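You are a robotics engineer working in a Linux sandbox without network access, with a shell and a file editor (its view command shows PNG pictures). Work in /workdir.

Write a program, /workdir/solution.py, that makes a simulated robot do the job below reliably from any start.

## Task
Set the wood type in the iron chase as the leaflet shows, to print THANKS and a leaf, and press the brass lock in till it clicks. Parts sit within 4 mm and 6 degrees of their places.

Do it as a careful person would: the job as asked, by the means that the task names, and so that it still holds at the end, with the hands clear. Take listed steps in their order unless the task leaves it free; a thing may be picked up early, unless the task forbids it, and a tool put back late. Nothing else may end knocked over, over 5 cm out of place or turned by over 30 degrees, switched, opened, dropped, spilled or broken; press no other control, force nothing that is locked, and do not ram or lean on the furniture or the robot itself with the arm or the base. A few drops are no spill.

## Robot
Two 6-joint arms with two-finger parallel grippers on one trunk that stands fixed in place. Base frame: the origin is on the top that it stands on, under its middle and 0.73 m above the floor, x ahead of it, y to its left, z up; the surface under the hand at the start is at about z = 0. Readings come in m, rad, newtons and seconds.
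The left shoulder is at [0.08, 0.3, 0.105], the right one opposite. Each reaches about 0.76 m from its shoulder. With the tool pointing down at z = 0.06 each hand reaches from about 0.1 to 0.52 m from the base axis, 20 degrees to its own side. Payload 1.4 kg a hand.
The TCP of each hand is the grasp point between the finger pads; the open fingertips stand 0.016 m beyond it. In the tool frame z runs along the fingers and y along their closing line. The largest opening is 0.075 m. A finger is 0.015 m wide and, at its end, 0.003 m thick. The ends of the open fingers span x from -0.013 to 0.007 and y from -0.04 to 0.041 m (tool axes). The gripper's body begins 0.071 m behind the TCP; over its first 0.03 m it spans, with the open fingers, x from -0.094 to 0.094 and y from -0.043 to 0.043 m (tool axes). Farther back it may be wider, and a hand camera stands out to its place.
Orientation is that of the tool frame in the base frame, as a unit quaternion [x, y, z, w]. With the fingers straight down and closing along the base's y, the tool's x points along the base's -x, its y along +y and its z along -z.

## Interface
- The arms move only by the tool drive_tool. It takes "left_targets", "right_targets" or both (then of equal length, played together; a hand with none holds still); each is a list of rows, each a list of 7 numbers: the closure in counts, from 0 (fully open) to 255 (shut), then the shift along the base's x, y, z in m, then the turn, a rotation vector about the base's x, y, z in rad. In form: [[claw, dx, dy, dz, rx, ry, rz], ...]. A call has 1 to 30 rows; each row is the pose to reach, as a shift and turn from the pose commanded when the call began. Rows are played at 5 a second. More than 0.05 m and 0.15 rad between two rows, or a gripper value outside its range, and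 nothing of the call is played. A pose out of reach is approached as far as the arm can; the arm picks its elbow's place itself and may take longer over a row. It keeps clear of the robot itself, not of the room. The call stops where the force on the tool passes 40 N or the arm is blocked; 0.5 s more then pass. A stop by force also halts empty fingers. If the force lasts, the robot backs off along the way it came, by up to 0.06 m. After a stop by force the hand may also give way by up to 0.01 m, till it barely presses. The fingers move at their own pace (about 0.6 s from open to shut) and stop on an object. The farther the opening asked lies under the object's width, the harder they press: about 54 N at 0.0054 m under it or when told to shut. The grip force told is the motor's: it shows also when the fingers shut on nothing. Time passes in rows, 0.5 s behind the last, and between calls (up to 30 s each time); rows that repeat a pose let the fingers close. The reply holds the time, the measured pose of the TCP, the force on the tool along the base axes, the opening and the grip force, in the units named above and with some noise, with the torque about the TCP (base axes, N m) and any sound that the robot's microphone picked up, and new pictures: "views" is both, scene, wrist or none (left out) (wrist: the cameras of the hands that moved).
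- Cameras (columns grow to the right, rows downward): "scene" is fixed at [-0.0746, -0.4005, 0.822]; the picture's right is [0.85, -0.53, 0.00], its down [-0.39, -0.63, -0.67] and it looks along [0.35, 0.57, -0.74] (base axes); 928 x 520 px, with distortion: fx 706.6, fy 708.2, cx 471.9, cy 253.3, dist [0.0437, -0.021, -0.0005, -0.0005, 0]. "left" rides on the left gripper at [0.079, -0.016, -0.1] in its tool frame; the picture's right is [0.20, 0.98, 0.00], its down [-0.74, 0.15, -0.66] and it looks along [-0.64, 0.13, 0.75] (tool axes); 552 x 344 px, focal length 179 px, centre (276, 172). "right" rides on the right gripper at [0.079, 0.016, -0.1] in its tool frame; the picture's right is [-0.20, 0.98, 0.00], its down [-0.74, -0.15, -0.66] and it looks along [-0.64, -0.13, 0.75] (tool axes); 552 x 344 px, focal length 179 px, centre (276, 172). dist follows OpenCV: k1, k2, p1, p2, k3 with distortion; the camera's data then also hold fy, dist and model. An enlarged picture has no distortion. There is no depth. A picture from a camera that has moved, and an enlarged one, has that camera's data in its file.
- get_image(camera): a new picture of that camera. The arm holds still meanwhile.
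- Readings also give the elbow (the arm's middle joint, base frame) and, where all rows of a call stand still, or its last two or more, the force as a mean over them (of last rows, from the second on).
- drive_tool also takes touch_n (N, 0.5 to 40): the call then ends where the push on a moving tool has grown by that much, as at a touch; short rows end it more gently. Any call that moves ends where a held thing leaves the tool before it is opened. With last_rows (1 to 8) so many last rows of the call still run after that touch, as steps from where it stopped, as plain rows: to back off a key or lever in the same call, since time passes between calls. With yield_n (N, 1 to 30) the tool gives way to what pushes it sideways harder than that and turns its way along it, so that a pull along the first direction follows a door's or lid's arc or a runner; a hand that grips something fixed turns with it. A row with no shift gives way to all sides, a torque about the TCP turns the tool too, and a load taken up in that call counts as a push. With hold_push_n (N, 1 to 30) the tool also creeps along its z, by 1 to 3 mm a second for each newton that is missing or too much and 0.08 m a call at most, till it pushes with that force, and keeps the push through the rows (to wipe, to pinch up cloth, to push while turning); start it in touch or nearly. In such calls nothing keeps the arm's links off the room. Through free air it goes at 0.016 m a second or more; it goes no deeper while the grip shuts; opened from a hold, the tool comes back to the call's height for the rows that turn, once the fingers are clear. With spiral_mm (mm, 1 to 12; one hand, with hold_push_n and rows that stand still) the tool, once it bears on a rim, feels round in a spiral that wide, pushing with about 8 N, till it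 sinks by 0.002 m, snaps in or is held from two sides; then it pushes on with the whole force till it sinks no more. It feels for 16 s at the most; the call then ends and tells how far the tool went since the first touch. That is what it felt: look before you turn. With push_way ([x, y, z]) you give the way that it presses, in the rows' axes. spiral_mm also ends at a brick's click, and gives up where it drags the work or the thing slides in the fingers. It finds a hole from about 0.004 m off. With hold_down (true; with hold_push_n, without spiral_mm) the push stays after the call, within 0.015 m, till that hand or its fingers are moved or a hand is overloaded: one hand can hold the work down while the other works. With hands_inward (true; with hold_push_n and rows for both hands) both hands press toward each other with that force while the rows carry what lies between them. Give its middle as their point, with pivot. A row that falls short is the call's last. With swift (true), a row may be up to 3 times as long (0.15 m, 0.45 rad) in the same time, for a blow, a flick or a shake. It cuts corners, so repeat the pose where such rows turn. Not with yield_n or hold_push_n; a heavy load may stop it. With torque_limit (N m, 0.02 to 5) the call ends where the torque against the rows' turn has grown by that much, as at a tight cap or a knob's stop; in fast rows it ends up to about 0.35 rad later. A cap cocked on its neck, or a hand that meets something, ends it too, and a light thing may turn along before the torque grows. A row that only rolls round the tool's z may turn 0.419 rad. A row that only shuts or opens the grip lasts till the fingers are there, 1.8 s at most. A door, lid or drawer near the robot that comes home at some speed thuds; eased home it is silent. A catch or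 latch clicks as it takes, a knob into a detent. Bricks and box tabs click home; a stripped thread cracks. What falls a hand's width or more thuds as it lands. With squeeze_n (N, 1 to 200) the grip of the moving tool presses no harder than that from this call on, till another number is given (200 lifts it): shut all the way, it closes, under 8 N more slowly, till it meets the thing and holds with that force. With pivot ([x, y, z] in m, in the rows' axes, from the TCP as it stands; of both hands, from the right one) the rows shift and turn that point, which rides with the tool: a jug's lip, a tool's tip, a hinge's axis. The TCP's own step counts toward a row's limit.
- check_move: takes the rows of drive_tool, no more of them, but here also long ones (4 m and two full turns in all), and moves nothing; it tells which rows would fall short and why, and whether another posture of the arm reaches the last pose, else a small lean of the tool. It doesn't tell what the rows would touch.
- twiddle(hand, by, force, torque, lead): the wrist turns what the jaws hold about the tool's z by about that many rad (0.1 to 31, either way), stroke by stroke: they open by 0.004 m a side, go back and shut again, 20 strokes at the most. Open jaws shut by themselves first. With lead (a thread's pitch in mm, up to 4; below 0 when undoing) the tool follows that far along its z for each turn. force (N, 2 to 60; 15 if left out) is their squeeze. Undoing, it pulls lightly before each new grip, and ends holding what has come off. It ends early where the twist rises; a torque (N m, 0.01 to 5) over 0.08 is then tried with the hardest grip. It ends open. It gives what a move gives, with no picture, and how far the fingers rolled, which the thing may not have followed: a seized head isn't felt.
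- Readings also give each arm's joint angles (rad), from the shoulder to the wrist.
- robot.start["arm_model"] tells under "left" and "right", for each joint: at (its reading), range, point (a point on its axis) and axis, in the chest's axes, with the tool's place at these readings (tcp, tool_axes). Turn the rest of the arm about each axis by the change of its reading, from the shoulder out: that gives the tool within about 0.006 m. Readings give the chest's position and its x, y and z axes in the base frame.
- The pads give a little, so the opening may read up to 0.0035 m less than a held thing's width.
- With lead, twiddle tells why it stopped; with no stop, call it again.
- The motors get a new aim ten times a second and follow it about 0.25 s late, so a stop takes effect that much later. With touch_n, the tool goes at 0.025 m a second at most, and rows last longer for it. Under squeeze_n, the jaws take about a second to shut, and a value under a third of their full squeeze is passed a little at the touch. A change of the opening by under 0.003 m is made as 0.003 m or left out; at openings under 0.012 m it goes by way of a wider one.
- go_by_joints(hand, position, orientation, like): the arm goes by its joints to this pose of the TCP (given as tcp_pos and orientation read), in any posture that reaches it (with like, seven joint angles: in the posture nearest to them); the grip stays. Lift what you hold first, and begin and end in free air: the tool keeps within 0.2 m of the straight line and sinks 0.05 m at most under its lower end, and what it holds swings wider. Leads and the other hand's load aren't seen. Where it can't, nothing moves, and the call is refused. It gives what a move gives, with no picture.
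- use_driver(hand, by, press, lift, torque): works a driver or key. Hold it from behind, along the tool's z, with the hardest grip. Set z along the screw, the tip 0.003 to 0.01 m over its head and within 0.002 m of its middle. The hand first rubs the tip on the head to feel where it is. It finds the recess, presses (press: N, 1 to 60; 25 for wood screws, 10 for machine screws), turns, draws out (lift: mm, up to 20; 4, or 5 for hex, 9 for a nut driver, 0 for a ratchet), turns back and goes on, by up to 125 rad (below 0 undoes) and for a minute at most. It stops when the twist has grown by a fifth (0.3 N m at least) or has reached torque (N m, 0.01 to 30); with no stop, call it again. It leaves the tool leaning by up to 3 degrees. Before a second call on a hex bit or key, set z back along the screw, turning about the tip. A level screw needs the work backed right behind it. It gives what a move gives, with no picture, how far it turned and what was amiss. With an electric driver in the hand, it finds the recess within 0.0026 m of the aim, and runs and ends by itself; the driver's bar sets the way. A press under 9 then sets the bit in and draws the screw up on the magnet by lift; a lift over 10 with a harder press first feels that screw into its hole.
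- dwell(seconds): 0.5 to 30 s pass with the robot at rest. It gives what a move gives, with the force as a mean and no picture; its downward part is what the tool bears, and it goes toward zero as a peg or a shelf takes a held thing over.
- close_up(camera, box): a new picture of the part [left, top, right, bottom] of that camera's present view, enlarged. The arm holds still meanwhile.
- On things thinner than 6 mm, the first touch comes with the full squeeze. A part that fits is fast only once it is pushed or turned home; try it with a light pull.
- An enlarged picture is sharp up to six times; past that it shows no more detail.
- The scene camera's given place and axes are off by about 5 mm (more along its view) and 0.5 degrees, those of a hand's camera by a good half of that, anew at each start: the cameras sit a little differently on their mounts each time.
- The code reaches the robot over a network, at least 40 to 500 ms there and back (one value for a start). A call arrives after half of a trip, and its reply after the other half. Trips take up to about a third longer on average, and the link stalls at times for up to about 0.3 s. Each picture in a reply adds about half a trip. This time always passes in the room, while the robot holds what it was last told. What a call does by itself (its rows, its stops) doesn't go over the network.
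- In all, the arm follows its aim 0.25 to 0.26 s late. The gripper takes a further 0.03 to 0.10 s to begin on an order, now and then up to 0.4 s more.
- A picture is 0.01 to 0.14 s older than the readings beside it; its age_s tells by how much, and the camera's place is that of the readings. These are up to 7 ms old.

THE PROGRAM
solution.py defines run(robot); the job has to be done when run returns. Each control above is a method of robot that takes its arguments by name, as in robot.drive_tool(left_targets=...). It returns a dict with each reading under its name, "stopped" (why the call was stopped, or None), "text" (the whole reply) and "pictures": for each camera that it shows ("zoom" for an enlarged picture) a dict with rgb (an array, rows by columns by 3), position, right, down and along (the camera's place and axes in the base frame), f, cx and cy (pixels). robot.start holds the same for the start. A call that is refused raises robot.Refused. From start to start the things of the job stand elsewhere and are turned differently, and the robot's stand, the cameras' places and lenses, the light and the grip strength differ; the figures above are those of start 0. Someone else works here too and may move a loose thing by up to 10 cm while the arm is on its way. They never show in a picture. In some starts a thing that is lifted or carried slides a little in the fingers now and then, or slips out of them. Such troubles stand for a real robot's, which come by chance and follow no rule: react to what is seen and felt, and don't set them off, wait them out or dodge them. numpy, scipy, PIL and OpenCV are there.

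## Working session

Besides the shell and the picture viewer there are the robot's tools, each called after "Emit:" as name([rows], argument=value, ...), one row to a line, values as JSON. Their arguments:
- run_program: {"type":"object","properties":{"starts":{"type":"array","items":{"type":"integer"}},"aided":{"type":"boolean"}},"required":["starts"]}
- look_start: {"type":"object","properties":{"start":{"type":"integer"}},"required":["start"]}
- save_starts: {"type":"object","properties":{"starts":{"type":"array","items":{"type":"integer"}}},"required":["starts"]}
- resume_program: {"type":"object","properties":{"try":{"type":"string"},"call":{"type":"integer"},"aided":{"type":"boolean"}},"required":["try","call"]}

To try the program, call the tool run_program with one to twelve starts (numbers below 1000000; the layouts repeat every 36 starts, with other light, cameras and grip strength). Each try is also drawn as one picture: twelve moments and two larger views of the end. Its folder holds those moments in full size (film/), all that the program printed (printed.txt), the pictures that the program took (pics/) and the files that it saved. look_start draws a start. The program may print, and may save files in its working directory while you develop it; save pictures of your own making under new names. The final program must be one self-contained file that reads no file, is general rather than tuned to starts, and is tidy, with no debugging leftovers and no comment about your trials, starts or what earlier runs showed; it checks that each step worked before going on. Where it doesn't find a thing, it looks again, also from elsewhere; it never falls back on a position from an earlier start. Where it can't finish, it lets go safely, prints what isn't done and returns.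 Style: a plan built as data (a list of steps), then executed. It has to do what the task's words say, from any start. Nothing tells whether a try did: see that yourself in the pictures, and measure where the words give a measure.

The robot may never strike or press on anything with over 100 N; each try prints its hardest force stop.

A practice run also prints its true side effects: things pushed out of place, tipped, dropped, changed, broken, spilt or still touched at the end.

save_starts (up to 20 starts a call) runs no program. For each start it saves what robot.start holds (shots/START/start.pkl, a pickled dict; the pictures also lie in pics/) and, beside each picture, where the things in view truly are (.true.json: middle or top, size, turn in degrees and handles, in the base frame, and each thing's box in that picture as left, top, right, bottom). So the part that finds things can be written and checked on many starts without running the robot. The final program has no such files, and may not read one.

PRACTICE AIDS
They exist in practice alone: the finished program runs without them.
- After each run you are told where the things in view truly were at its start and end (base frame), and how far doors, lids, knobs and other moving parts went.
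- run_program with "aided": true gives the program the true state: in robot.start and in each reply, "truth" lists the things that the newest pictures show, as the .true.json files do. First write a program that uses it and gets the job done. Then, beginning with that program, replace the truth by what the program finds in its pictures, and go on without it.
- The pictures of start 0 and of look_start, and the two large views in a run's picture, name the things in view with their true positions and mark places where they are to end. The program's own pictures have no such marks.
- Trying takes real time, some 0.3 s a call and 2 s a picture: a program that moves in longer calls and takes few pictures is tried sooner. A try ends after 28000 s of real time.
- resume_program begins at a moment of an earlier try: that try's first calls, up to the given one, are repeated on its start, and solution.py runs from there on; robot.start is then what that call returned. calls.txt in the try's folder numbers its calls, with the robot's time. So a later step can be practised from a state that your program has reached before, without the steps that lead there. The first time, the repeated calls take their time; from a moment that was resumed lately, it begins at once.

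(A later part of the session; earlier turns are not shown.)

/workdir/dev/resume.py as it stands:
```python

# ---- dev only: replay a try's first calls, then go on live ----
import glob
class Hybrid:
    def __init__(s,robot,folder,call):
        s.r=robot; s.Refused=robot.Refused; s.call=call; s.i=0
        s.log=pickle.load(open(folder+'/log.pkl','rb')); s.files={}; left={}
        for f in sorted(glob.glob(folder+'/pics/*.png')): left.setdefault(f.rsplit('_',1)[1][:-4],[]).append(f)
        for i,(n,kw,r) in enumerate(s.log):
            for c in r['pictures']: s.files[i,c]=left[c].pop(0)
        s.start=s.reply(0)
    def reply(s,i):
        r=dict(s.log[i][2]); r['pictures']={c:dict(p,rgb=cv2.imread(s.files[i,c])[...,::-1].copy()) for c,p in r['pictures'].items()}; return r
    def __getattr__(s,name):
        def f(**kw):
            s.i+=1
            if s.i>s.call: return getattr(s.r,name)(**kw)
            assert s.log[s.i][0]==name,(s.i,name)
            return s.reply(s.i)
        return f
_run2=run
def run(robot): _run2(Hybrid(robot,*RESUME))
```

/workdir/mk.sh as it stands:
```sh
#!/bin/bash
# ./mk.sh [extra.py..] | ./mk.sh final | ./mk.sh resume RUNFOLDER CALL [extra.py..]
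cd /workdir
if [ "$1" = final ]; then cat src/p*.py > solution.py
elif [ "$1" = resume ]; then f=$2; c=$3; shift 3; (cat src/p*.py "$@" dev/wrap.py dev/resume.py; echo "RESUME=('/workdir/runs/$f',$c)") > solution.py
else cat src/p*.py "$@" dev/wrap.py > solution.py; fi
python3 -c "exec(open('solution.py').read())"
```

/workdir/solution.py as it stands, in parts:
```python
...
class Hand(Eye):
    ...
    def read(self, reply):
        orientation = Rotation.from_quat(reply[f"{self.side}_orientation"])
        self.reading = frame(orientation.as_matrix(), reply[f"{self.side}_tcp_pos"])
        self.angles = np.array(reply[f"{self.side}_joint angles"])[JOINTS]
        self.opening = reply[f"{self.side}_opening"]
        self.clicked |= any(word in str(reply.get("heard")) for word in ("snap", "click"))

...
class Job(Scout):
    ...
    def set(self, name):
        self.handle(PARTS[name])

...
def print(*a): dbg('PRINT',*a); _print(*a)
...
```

```bash
cd /workdir && cat src/p6*.py; cat dev/wrap.py; cat dev/ed.py
```

```text
# ---------------------------------------------------------------------------------------------
# The job
# ---------------------------------------------------------------------------------------------

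IN_FINGERS = spread((0.7 * DEG, 2.5 * DEG, 0.7 * DEG), (2 * MM, 0.5 * MM, 2 * MM))
SLID = spread((1 * DEG, 7 * DEG, 1 * DEG), (3 * MM, 0.5 * MM, 3 * MM))
IN_POCKET = spread((0.5 * DEG, 0.5 * DEG, 1.5 * DEG), (1.2 * MM, 0.7 * MM, 0.5 * MM))
LET_GO = spread(2 * DEG, (2 * MM, 0.7 * MM, 2 * MM))


class Job(Scout):
    """The steps of the plan, and the handling that they are made of."""

    def __init__(self, robot):
        super().__init__(robot)
        self.last_seen = {}         # where each part was when it was last handled or aimed at
        self.fallen = set()         # the parts that may have turned over unseen

    # -- taking and leaving --

    def take(self, grasp, pose):
        """Comes down on a part by sight, grips it and lifts it."""
        hand, part, room = grasp.hand, grasp.part, self.room
        expected = room.taking(grasp, pose)
        self.register(hand)
        hand.grip(grasp.opening)
        self.travel(hand, pose @ grasp.tool)
        hand.calibrate()
        hand.grip(grasp.opening)
        if room.over_chase(pose[:3, 3]):
            self.follow_chase(hand)
        pose = self.sight(hand, part, pose, 22)
        if room.taking(grasp, pose) > expected + 2:
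            raise Trouble(f"there is less room around the {part.name} than it seemed")
        room.setbacks.append((hand, pose @ grasp.tool))        # unless the grip succeeds
        if apart(hand.pose, hand.lifted(pose @ grasp.tool)) > 10 * MM:
            self.travel(hand, pose @ grasp.tool)
            pose = self.sight(hand, part, pose, 8)
        pose = self.come_down(grasp, pose)
        held = inverse(hand.pose) @ pose
        hand.grip(0)
        width = hand.opening + 1.5 * MM
        if not grasp.width - 3.5 * MM < width < grasp.span + 3.5 * MM:
            raise Trouble(f"the fingers closed to {hand.opening:.3f} m on the {part.name}")
        hand.load, hand.grasp, hand.held = part, grasp, grasp.gripped(held, width)
        room.forget(pose)
        room.setbacks.pop()
        self.fallen.discard(part)
        hand.rise()
        self.watch(hand, chase=False)

    def come_down(self, grasp, pose):
        """Brings the open fingers from above to either side of a part; returns the part's pose."""
        hand, part = grasp.hand, grasp.part
        for _ in range(3):
            above = shift(*(pose @ grasp.foot)[:3, 2] * 20 * MM)
            hand.settle(above @ pose @ grasp.tool, tries=2)
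            pose = self.sight(hand, part, pose, 8)
            miss = twist_between(hand.pose, above @ pose @ grasp.tool)
            if np.linalg.norm(miss[3:5]) < 0.4 * grasp.gap and np.linalg.norm(miss[:3]) < 3 * DEG:
                break
        if np.linalg.norm(miss[3:5]) > grasp.gap:
            raise Trouble(f"the hand would not come over the {part.name}")
        for _ in range(3):
            hand.settle(pose @ grasp.tool, tries=2)
            view = hand.look(cube(carry(pose, part.middle), 24 * MM))
            found = locate(view, part, pose, spread(1 * DEG, 1.5 * MM), self.room.around(pose))
            if found.support < 0.5:
                raise Trouble(f"the {part.name} is not between the fingers")
            pose = self.anchor(hand, view, part, found)
            miss = (inverse(hand.pose) @ pose @ grasp.tool)[:3, 3]
            if np.linalg.norm(miss) < 2.2 * MM:
                break
            if hand.lag > 7 * MM:       # a finger stands on something, such as the chase's rim
                hand.relax(0.7)
                break
        if np.linalg.norm(miss[:2]) > 4 * MM or miss[2] > grasp.depth - 4.5 * MM:
            raise Trouble(f"the fingers did not get down beside the {part.name}")
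        return pose

    def watch(self, hand, chase=True):
        """Measures how the load sits in the fingers, and where it is against the chase."""
        part, room = hand.load, self.room
        if not hand.holds():
            raise Trouble(f"the {part.name} has slipped out of the fingers")
        pose = hand.pose @ hand.held
        points = carry(pose, part.corners * [1.3, 1.3, 1.15])
        if chase:
            along = carry(inverse(room.chase), pose[:3, 3])[0] + np.array([-48, 34]) * MM
            section = grid(along, [-38 * MM, 38 * MM], [FLOOR, RIM])
            points = np.vstack([points, carry(room.chase, section)])
        view = hand.look(points)
        if chase:
            self.sight_row(hand, view)
        tool = hand.pose
        pose = tool @ hand.held
        others, play = room.around(pose), IN_FINGERS / (100 if chase else 1)
        found = fit([view], part, pose, in_base_axes(play, tool), others)
        if found.support < 0.75:
            slid = locate(view, part, pose, in_base_axes(SLID, tool), others)
            if slid.support > found.support + 0.12 and slid.count > found.count + 10:
                found = slid
        if found.support < 0.4:
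            raise Trouble(f"the {part.name} does not show in the fingers as it should")
        hand.held = inverse(tool) @ found.pose
        return found.pose

    @staticmethod
    def release(hand, gap=GRIP_GAP):
        """Opens the fingers and draws them up and away from the part."""
        hand.load = None
        hand.grip(hand.opening + 2 * gap)
        hand.relax()
        hand.rise()

    def is_free(self, hand, place):
        """Whether the table is bare around a place beneath the load."""
        steps = np.arange(-28, 29, 2) * MM
        points = plane(place[0, 3] + steps, place[1, 3] + steps, 8 * MM)
        view = hand.look(points.reshape(-1, 3))
        view.hide_bodies(hand.bodies(), 6 * MM)
        return (view.flatten(view.colour * view.clear, points) > 0.3).mean() < 0.04

    def leave(self, hand, place):
        """Stands the load on the table, at a place or at the next best that is free."""
        part, room = hand.load, self.room
        for _ in range(4):
            tool = place @ hand.grasp.tool
            self.travel(hand, tool)
            if self.is_free(hand, place):
                break
            room.clutter.append(np.r_[place[:3, 3], 20 * MM])
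            place = room.stopover([(0, hand.grasp)], place)[1]
        hand.line(raised(tool, 8 * MM - part.lowest(tool @ hand.held)))
        hand.line(raised(hand.pose, -part.lowest(hand.pose @ hand.held) - 10 * MM), step=3 * MM)
        pose = part.laid_flat(hand.pose @ hand.held)
        hand.relax()
        self.release(hand)
        room.note(Sighting(part, pose, 1.0, all_round=part not in self.fallen))

    # -- setting --

    def sight_row(self, hand, view):
        """Learns where a hand is from the chase and from the last type set in it."""
        room = self.room
        self.sight_chase(hand, view)
        for age, (name, place) in enumerate(list(room.seated.items())[:-3:-1]):
            covariance = hand.uncertainty(place[:3, 3]) + in_base_axes(IN_POCKET, place)
            found = locate(view, PARTS[name], place, covariance, room.around(place) + hand.bodies())
            if found.support > 0.7 and found.count > 40:
                slack = spread((0.5 * DEG, 0.5 * DEG, 3 * DEG), ((0.2 + age) * MM, 2 * MM, 0.3 * MM))
                hand.learn(view, found, place, in_base_axes(slack, place))
                return

    def miss(self, pose, goal):
        """The twist from a pose to a goal, in the chase's axes."""
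        return (twist_between(pose, goal).reshape(2, 3) @ self.room.chase[:3, :3]).ravel()

    def nudge(self, hand, twist, step=3 * MM):
        """Moves the load by a twist in the chase's axes."""
        twist = (np.reshape(twist, (2, 3)) @ self.room.chase[:3, :3].T).ravel()
        hand.line(moved(hand.pose @ hand.held, twist) @ inverse(hand.held), step)

    def line_up(self, hand, goal, along):
        """Brings the load by sight, in ever smaller steps down, to just above a place in the
        pocket, and within `along` of it along the row.  Returns its pose."""
        pose = self.watch(hand)
        for number, height in enumerate(np.array([18, 11, 7, 5, 4, 4, 4, 4]) * MM):
            miss = self.miss(pose, raised(goal, RIM - FLOOR + height))
            small = np.array([1.2 * DEG, 1.2 * DEG, 0.7 * DEG, along / 2, 0.2 * MM, 0])
            if number:
                miss = np.where(np.abs(miss) < small, 0, miss) * [1, 1, 1, 0.85, 0.85, 1]
                miss[5] = min(miss[5], 0) if miss[5] < 2.5 * MM else miss[5]
            self.nudge(hand, miss, step=6 * MM)
            pose = self.watch(hand)
            miss = np.abs(self.miss(pose, goal))
            if (miss[4] + miss[2] * hand.load.width / 2 < 0.6 * MM and miss[3] < along
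                    and miss[:2].max() < 2 * DEG and pose[2, 3] < RIM + 7.5 * MM):
                break
        return pose

    def sink(self, hand, goal, along):
        """Lowers the load into the pocket; returns its pose, or None if it stays on the rim."""
        pose = self.line_up(hand, goal, along)
        miss = self.miss(pose, raised(goal, RIM - FLOOR - 5 * MM))
        self.nudge(hand, miss * [0, 0, 0, 0, 0.7, 1], step=2 * MM)
        for _ in range(4):
            pose = self.watch(hand)
            if pose[2, 3] < RIM - 2.5 * MM:
                return pose
            miss = self.miss(pose, goal)
            miss *= [0, 0, 1, abs(miss[3]) > along / 2, 1.3, 0]
            self.nudge(hand, miss + [0, 0, 0, 0, 0, -2 * MM], step=1 * MM)
        hand.relax()
        self.nudge(hand, (0, 0, 0, 0, 0, 12 * MM))
        return None

    def insert(self, hand):
        """Sets the load in the pocket a little off the row, slides it up to the row, and lets go.
        The lock goes straight down on its pin."""
        part, room = hand.load, self.room
        self.travel(hand, room.setting(hand.grasp)[1] @ inverse(hand.held))
        self.follow_chase(hand)
        slot, locking = part.nearest(room.slot(part), hand.pose @ hand.held), part.name == "lock"
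        spare = PIN[0] - 3 * MM - carry(inverse(room.chase), slot[:3, 3])[0] - part.width / 2
        gap = -0.2 * MM if locking else min(9 * MM, spare / 2)
        for _ in range(4):
            pose = self.sink(hand, shift(*room.chase[:3, 0] * gap) @ slot,
                             0.5 * MM if locking else gap / 2.5)
            if pose is not None:
                break
        else:
            self.fallen.add(part)
            raise Trouble(f"the {part.name} stays on the chase's rim")
        if not locking:
            self.nudge(hand, (0, 0, 0, 0, 0, min(0, FLOOR + 4 * MM - pose[2, 3])))
            self.nudge(hand, (0, 0, 0, self.miss(pose, slot)[3] - 10 * MM, 0, 0), step=2 * MM)
            self.watch(hand)
            hand.relax(0.3)
        self.nudge(hand, (0, 0, 0, 0, 0, FLOOR - 2.5 * MM - (hand.pose @ hand.held)[2, 3]))
        self.watch(hand)
        hand.relax(0.4)
        self.release(hand, 6 * MM)
        room.seated[part.name] = slot
        if self.faults(hand, list(room.seated)[-2:])[-1:] == [part.name]:
            room.unseat(part.name)
            raise Trouble(f"the {part.name} does not sit as it should")

    def faults(self, hand, names):
        """Measures parts in the chase from where a hand is; returns those that sit amiss."""
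        room, faulty = self.room, []
        self.follow_chase(hand)
        view = hand.look(np.vstack([cube(room.seated[name][:3, 3] + [0, 0, 10 * MM], 40 * MM)
                                    for name in names]))
        self.sight_chase(hand, view)
        for name in names:
            part, pose = PARTS[name], room.seated[name]
            found = locate(view, part, pose, in_base_axes(LET_GO, pose), room.around(pose))
            miss = np.abs(self.miss(found.pose, part.nearest(room.slot(part), pose)))
            if found.support > 0.7:
                room.seated[name] = levelled(found.pose, FLOOR)
            slack = (2 if name == ROW[-1] else 4) * MM      # the last must leave room for the lock
            if found.support < 0.7 or miss[:3].max() > 6 * DEG or miss[3] > slack or miss[5] > 5 * MM:
                faulty.append(name)
        return faulty

    def recover(self):
        """After some trouble: frees the busy hand of its load and lifts it clear."""
        hand = self.busy
        if hand is None:
            return
        hand.relax()
        if hand.holds():
            pose = hand.pose @ hand.held
            self.leave(hand, self.room.stopover([(0, hand.grasp)], pose)[1])
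            return
        lost, hand.load = hand.load, None
        if hand.claw == 255:
            hand.grip(min(WIDEST, max(hand.opening, DEPTH) + 2 * GRIP_GAP))
        if lost:
            self.last_seen[lost] = hand.pose @ hand.held
            self.fallen.add(lost)
        hand.rise()

    def fetch(self, part):
        """Finds a part that is not in its place yet; returns its pose."""
        room = self.room
        centre = carry(self.last_seen.get(part, room.chase), part.middle) * [1, 1, 0] + [0, 0, 20 * MM]
        if not room.find(part) and part in self.fallen and self.busy:
            view = self.busy.look(cube(centre, 45 * MM))
            seen = self.identify(self.busy, view, centre, 22, part)
            if seen:
                self.record(view, seen)
        if not self.search([part], centre, part):
            for seen in room.loose:
                seen.score = min(seen.score, SEEN)
            if not self.search([part], room.chase[:3, 3], part):
                return None
        seen = room.find(part)
        hidden = tilt_of(seen.pose) > 1 or (part in self.fallen and not part.glyph)
        if hidden and not seen.all_round and part.lies_flat(seen.pose):
            self.make_out(seen)
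        self.last_seen[part] = room.find(part).pose
        return room.find(part).pose

    def handle(self, part, aside=False):
        """Brings a part from wherever it lies into the chase, or else (`aside`) onto the table."""
        for _ in range(8):
            try:
                self.recover()
                pose = self.fetch(part)
                if pose is None:
                    break
                grasp, stopover = self.room.plan(part, pose, aside)
                self.take(grasp, pose)
                if stopover is None:
                    return self.insert(grasp.hand)
                self.leave(grasp.hand, stopover)
                if aside:
                    return None
            except MISHAPS as trouble:
                print(f"{part.name}: {trouble}; trying again")
        raise Trouble(f"the {part.name} could not be {'taken' if self.room.find(part) else 'found'}")

    # -- the steps of the plan --

    def set(self, name):
        self.handle(PARTS[name])

    def review(self):
        """Looks along the whole row from its side; returns the parts that sit amiss."""
        room, faulty = self.room, []
        names = list(room.seated)
        for group in (names[:4], names[4:]):
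            middle = np.mean([room.seated[name][:3, 3] for name in group], axis=0) * [1, 1, 0]
            ways = [(hand, tool_pose(middle + turn(z=yaw)[:3, :3] @ (25 * MM, 0, 0.085), yaw))
                    for hand in self.hands
                    for yaw in yaw_of(room.chase) + np.arange(0, 360, 45) * DEG]
            hand, tool = min(ways, key=lambda way: room.effort(*way, WIDEST) + (way[0] is not self.busy)
                             + abs(way[1][:3, 0] @ room.chase[:3, 0]))
            self.register(hand)
            self.travel(hand, tool)
            hand.grip(WIDEST)
            doubtful = self.faults(hand, group)
            if doubtful:
                hand.line(raised(hand.pose, 20 * MM))
                faulty += self.faults(hand, doubtful)
        return faulty

    def proofread(self, _):
        """Checks the row before it is locked, and sets it anew from the first fault on."""
        room = self.room
        for _ in range(3):
            for name in ROW:
                if name not in room.seated:
                    self.set(name)
            faulty = self.review()
            if not faulty:
                return
            print("Setting anew from the", faulty[0], "on")
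            for name in reversed(ROW[ROW.index(faulty[0]):]):
                room.unseat(name)
                if name != faulty[0]:
                    self.handle(PARTS[name], aside=True)
        raise Trouble("the row will not come right")

    def press(self, name):
        """Presses the lock down with the shut fingertips, harder each time, till it clicks."""
        room = self.room
        for force in (20, 26, 30):
            if name not in room.seated:
                self.set(name)
            top = room.seated[name] @ shift(z=PARTS[name].height)
            tools = [top @ turn(z=yaw) @ DOWN @ shift(-2 * MM, 0, -TIP) for yaw in (0, np.pi)]
            hand, tool = min(itertools.product(self.hands, tools), key=lambda way: room.effort(*way, 0)
                             + 0.1 * np.linalg.norm(twist_between(way[0].pose, way[1])))
            self.register(hand)
            self.travel(hand, tool)
            hand.grip(0)
            self.follow_chase(hand)
            for height in (12 * MM, 6 * MM):
                self.sight_row(hand, hand.look(cube(top[:3, 3], 45 * MM)))
                hand.settle(raised(tool, height), tries=2)
            hand.push(force)
            hand.rise()
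            if any(each.clicked for each in self.hands):
                return
            if name in self.review():
                room.unseat(name)
        raise Trouble("the lock did not click")

    def inspect(self, _):
        """Looks the finished row over."""
        faulty = self.review()
        if faulty:
            raise Trouble(f"these do not seem to sit as they should: {', '.join(faulty)}")

    def perform(self, action, name):
        """Does a step of the plan, with two more tries if there is trouble."""
        for tries_left in (2, 1, 0):
            try:
                self.recover()
                return getattr(self, action)(name)
            except MISHAPS as trouble:
                if not tries_left:
                    raise
                print(f"{action}: {trouble}; trying again")

    def finish(self):
        """Lets go of whatever is held and takes the hands clear."""
        for _ in range(4):
            try:
                self.recover()
                if self.busy:
                    self.rest(self.busy)
                return
            except MISHAPS as trouble:
                print(f"While clearing the hands: {trouble}")


def run(robot):
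    job, steps = Job(robot), list(PLAN)
    try:
        while steps:
            job.perform(*steps[0])
            steps.pop(0)
        print("The type is set and the lock has clicked home.")
    except MISHAPS as trouble:
        left = ", ".join(" ".join(filter(None, step)) for step in steps)
        print(f"Stopped: {trouble}. Not done: {left}.")
    finally:
        job.finish()


# ---- dev only ----
import pickle, traceback, time, functools
np.set_printoptions(precision=1, suppress=True, linewidth=200, floatmode='fixed')
U=np.r_[[DEG]*3,[MM]*3]
class Logged:
    def __init__(s, robot):
        s.r=robot; s.start=robot.start; s.Refused=robot.Refused; s.log=[('start',{},s.slim(robot.start))]; s.truth={}; s.note(robot.start)
    def note(s,r):
        for t in r.get('truth') or []: s.truth[t['name'].replace('letter ','').replace(' block','').replace('brass ','')]=t
    def slim(s,r):
        d={k:v for k,v in r.items() if k!='pictures'}
        d['pictures']={c:{k:v for k,v in p.items() if k!='rgb'} for c,p in (r.get('pictures') or {}).items()}
        return d
    def __getattr__(s,name):
        def f(**kw):
            r=getattr(s.r,name)(**kw); s.log.append((name,kw,s.slim(r))); s.note(r); s.last=r
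            if r.get('stopped'): dbg('STOPPED',r['stopped'])
            if 'hold_push_n' in kw: dbg('PUSH',kw['hold_push_n'],r['left_tcp_pos'],r['left_force'],r['right_force'])
            for l in set(r['text'].splitlines()):
                if any(w in l for w in ('sound','click','thud','short','heard')): dbg('TEXT',l[:130])
            return r
        return f
DBG=[]; LR=[None]; JOB=[None]
def dbg(*a):
    DBG.append(f"[{len(LR[0].log)-1}] "+' '.join(str(x) for x in a))
def xy(p): return f"({p[0,3]/MM:.0f},{p[1,3]/MM:.0f},{p[2,3]/MM:.0f} {yaw_of(p)/DEG:.0f}d t{tilt_of(p)/DEG:.0f})"
def true_at(p):
    c=[(np.hypot(*(np.array(t['centre'][:2])-p[:2,3])),n,t) for n,t in LR[0].truth.items()]
    if not c: return ''
    d,n,t=min(c,key=lambda e:e[0]); return f"TRUE {n} {(np.array(t['centre'])/MM).round().astype(int)} {t['yaw']:.0f}d t{t['tilt']}"
def inch(p):
    q=inverse(JOB[0].room.chase)@p
    return twist_between(np.eye(4),q@turn(z=np.pi*(q[0,0]<0)))/U
def trace(owner,name,fmt,pre=None):
    f=getattr(owner,name)
    @functools.wraps(f)
    def g(*a,**k):
        if pre: dbg(pre(*a,**k))
        r=f(*a,**k)
        if fmt:
            t=fmt(r,*a,**k)
            if t: dbg(t)
        return r
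    setattr(owner,name,g)
FITS=[]
_locate=locate
def locate(view,shape,*a,**k):
    r=_locate(view,shape,*a,**k); FITS.append(f"{getattr(shape,'name','ch')}:{r.support:.2f}/{r.count}"); return r
_recognise=recognise
def recognise(*a,**k):
    r=_recognise(*a,**k); FITS.append('{'+' '.join(f'{s.part.name}{s.score:.2f}' for s in r[:2])+'}'); return r
def fits():
    t=' '.join(FITS); FITS.clear(); return t
_print=print
def print(*a): dbg('PRINT',*a); _print(*a)
_fallen=recognise_fallen
def recognise_fallen(*a,**k):
    r=_fallen(*a,**k); FITS.append('<'+' '.join(f'{s.score:.2f}t{tilt_of(s.pose)/DEG:.0f}' for s in r[:3])+'>'); return r
trace(Job,'__init__',lambda r,j,*a:JOB.__setitem__(0,j))
trace(Job,'handle',None,lambda j,p,aside=False:f'===== {p.name} {aside or ""}')
trace(Job,'study',lambda r,j,e,v:f"study {getattr(e,'side','scene')} {xy(e.pose) if hasattr(e,'side') else ''} reg {e.registered} chase {xy(j.room.chase) if j.room.chase is not None else None} leaflet {xy(j.room.leaflet) if j.room.leaflet is not None else None} walls {[int(1000*w[1,3]) for w in j.room.walls.values()]} {[round(float(x),2) for k,x in j.evidence.items()]}")
trace(Job,'identify',lambda r,j,e,v,s,*a:f"  id {getattr(e,'side','scene')} {fits()} -> "+(f"{r.part.name} {r.score:.2f} {xy(r.pose)} " if r else f'None at {s[:2]/MM} ')+true_at(r.pose if r else shift(*s)))
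trace(Job,'sight',lambda r,j,h,p,*a:f"  sight {fits()} {xy(r)} {true_at(r)}" if FITS else None)
trace(Job,'make_out',lambda r,j,s:f"  make_out {xy(s.pose)} -> {xy(j.room.find(s.part).pose)} up {j.room.find(s.part).pose[:3,2]} {true_at(s.pose)}")
trace(Job,'watch',lambda r,j,h,chase=True:f"  watch {fits()} "+(f"inch {inch(r)}" if chase else f"LIFTED {h.opening} "+xy(r))+f" held {twist_between(inverse(h.grasp.tool),h.held)/U} lag {twist_between(h.reading,h.command)[3:]/MM}")
MISS=[]
_miss=Job.miss
Job.miss=lambda j,a,b:(MISS.append(_miss(j,a,b)),MISS[-1].copy())[1]
trace(Job,'faults',lambda r,j,h,n:f"  faults {r} {fits()} "+' '.join(f'{k} {v/U}' for k,v in zip(n,MISS[-len(n):])))
trace(Job,'is_free',lambda r,j,h,p:f"  is_free {r} {xy(p)}")
trace(Room,'plan',lambda r,room,p,pose,*a:f"plan {p.name} {xy(pose)} {r[0].hand.side} y{heading(r[0].tool)[0]/DEG:.0f} lean{lean_of(pose@r[0].tool)/DEG:.0f} w{r[0].width/MM:.0f}/{r[0].span/MM:.0f} g{r[0].gap/MM:.0f} c{r[0].cost} e{room.taking(r[0],pose):.1f} via {xy(r[1]) if r[1] is not None else None} cpu {time.process_time():.0f}")
trace(Job,'register',lambda r,j,h:None if not FITS else f"register {h.side} {fits()} err {h.error[:6]/DEG} {h.error[6:8]/MM} cal {h.clarity:.2f} {(h.mount-h.given)[:3,3]/MM}")
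_run=run
def run(robot):
    LR[0]=lr=Logged(robot); t0=time.process_time()
    try: _run(lr)
    except Exception: dbg(traceback.format_exc()); _print(traceback.format_exc()[-300:])
    finally:
        dbg('cpu',round(time.process_time()-t0),'pics',sum(l[0]=='close_up' for l in lr.log))
        if not globals().get('OFFLINE'): pickle.dump(lr.log,open('log.pkl','wb')); open('dbg.txt','w').write('\n'.join(DBG)+'\n')
p1,p2,p3,p4,p5,p6=(f'/workdir/src/p{i}.py' for i in range(1,7))
def sub(f,a,b,n=1):
    s=open(f).read(); assert s.count(a)>=1,(f,a); assert n==0 or s.count(a)==n,(f,a,s.count(a)); open(f,'w').write(s.replace(a,b))
def between(f,a,b,new):
    s=open(f).read(); i=s.index(a); j=s.index(b,i); open(f,'w').write(s[:i]+new+s[j:])
```

```bash
cd /workdir && mkdir -p bak/src_024 && cp src/*.py bak/src_024/ && ./mk.sh final && awk 'length>100 {print FILENAME": "FNR": "length}' src/p*.py && python3 - <<'E'
import ast,re,collections
s=open('solution.py').read()
t=ast.parse(s)
names=set()
for n in ast.walk(t):
    if isinstance(n,(ast.FunctionDef,ast.ClassDef)): names.add(n.name)
    if isinstance(n,ast.Assign):
        for tg in n.targets:
            for m in ast.walk(tg):
                if isinstance(m,ast.Name): names.add(m.id)
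                if isinstance(m,ast.Attribute): names.add(m.attr)
for n in sorted(names):
    c=len(re.findall(r'\b'+n+r'\b',s))
    if c<2: print(n,c)
E
python3 -m pyflakes solution.py 2>&1 | head; grep -n "fit(\[" src/*.py dev/*.py | cut -c1-140
```

```text
src/p1.py: 190: 104
src/p2.py: 171: 101
src/p2.py: 220: 101
src/p2.py: 272: 101
src/p3.py: 214: 102
src/p3.py: 217: 102
src/p3.py: 220: 101
src/p3.py: 239: 101
src/p3.py: 321: 101
src/p4.py: 72: 103
src/p4.py: 77: 102
src/p4.py: 98: 106
src/p4.py: 161: 105
src/p4.py: 214: 105
src/p4.py: 229: 105
src/p4.py: 268: 101
src/p4.py: 270: 102
src/p4.py: 313: 103
src/p5.py: 74: 102
src/p5.py: 101: 106
src/p5.py: 214: 104
src/p5.py: 223: 107
src/p5.py: 237: 102
src/p5.py: 243: 103
src/p6.py: 153: 101
src/p6.py: 245: 102
src/p6.py: 270: 103
src/p6.py: 305: 101
src/p6.py: 321: 104
src/p6.py: 357: 103
ix_ 1
run 1
python3.13: No module named pyflakes
src/p2.py:383:        fits.append(fit([view], CHASE, pose, 4 * covariance, reaches=(5, 4, 3, 2.5)))
src/p5.py:16:    fits = [fit([view], shape, guess, 4 * covariance, others)]
src/p5.py:19:        fits.append(fit([view], shape, start, 4 * covariance, others))
src/p5.py:111:                eye.learn(view, fit([view], CHASE, room.chase, spread(1 * DEG, 3 * MM)), room.chase)
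src/p6.py:100:        found = fit([view], part, pose, in_base_axes(play, tool), others)
dev/e5.py:7:        f=fit([v],CHASE,search(v,CHASE,C,cov/2),cov)
dev/e6.py:10:        f=fit([v],CHASE,search(v,CHASE,C,cov/2),cov)
dev/e7.py:8:        f=fit([v],CHASE,search(v,CHASE,C,cov/2),cov)
dev/t21.py:31:        v,_,others=load(e); r=fit([v],part,e['pose'],spread(2*DEG,2*MM),others); sup.append((r.support,r.count))
dev/t6.py:12:    f=fit([v],CHASE,search(v,CHASE,C,cov/2),cov); r.update(true=C@inverse(f.pose)@p0,sup=f.support,n=f.count)
dev/t_survey.py:21:        f=fit([v],CHASE,G,spread([.5*DEG,.5*DEG,3*DEG],5*MM),reaches=(4,3,2.5))
```

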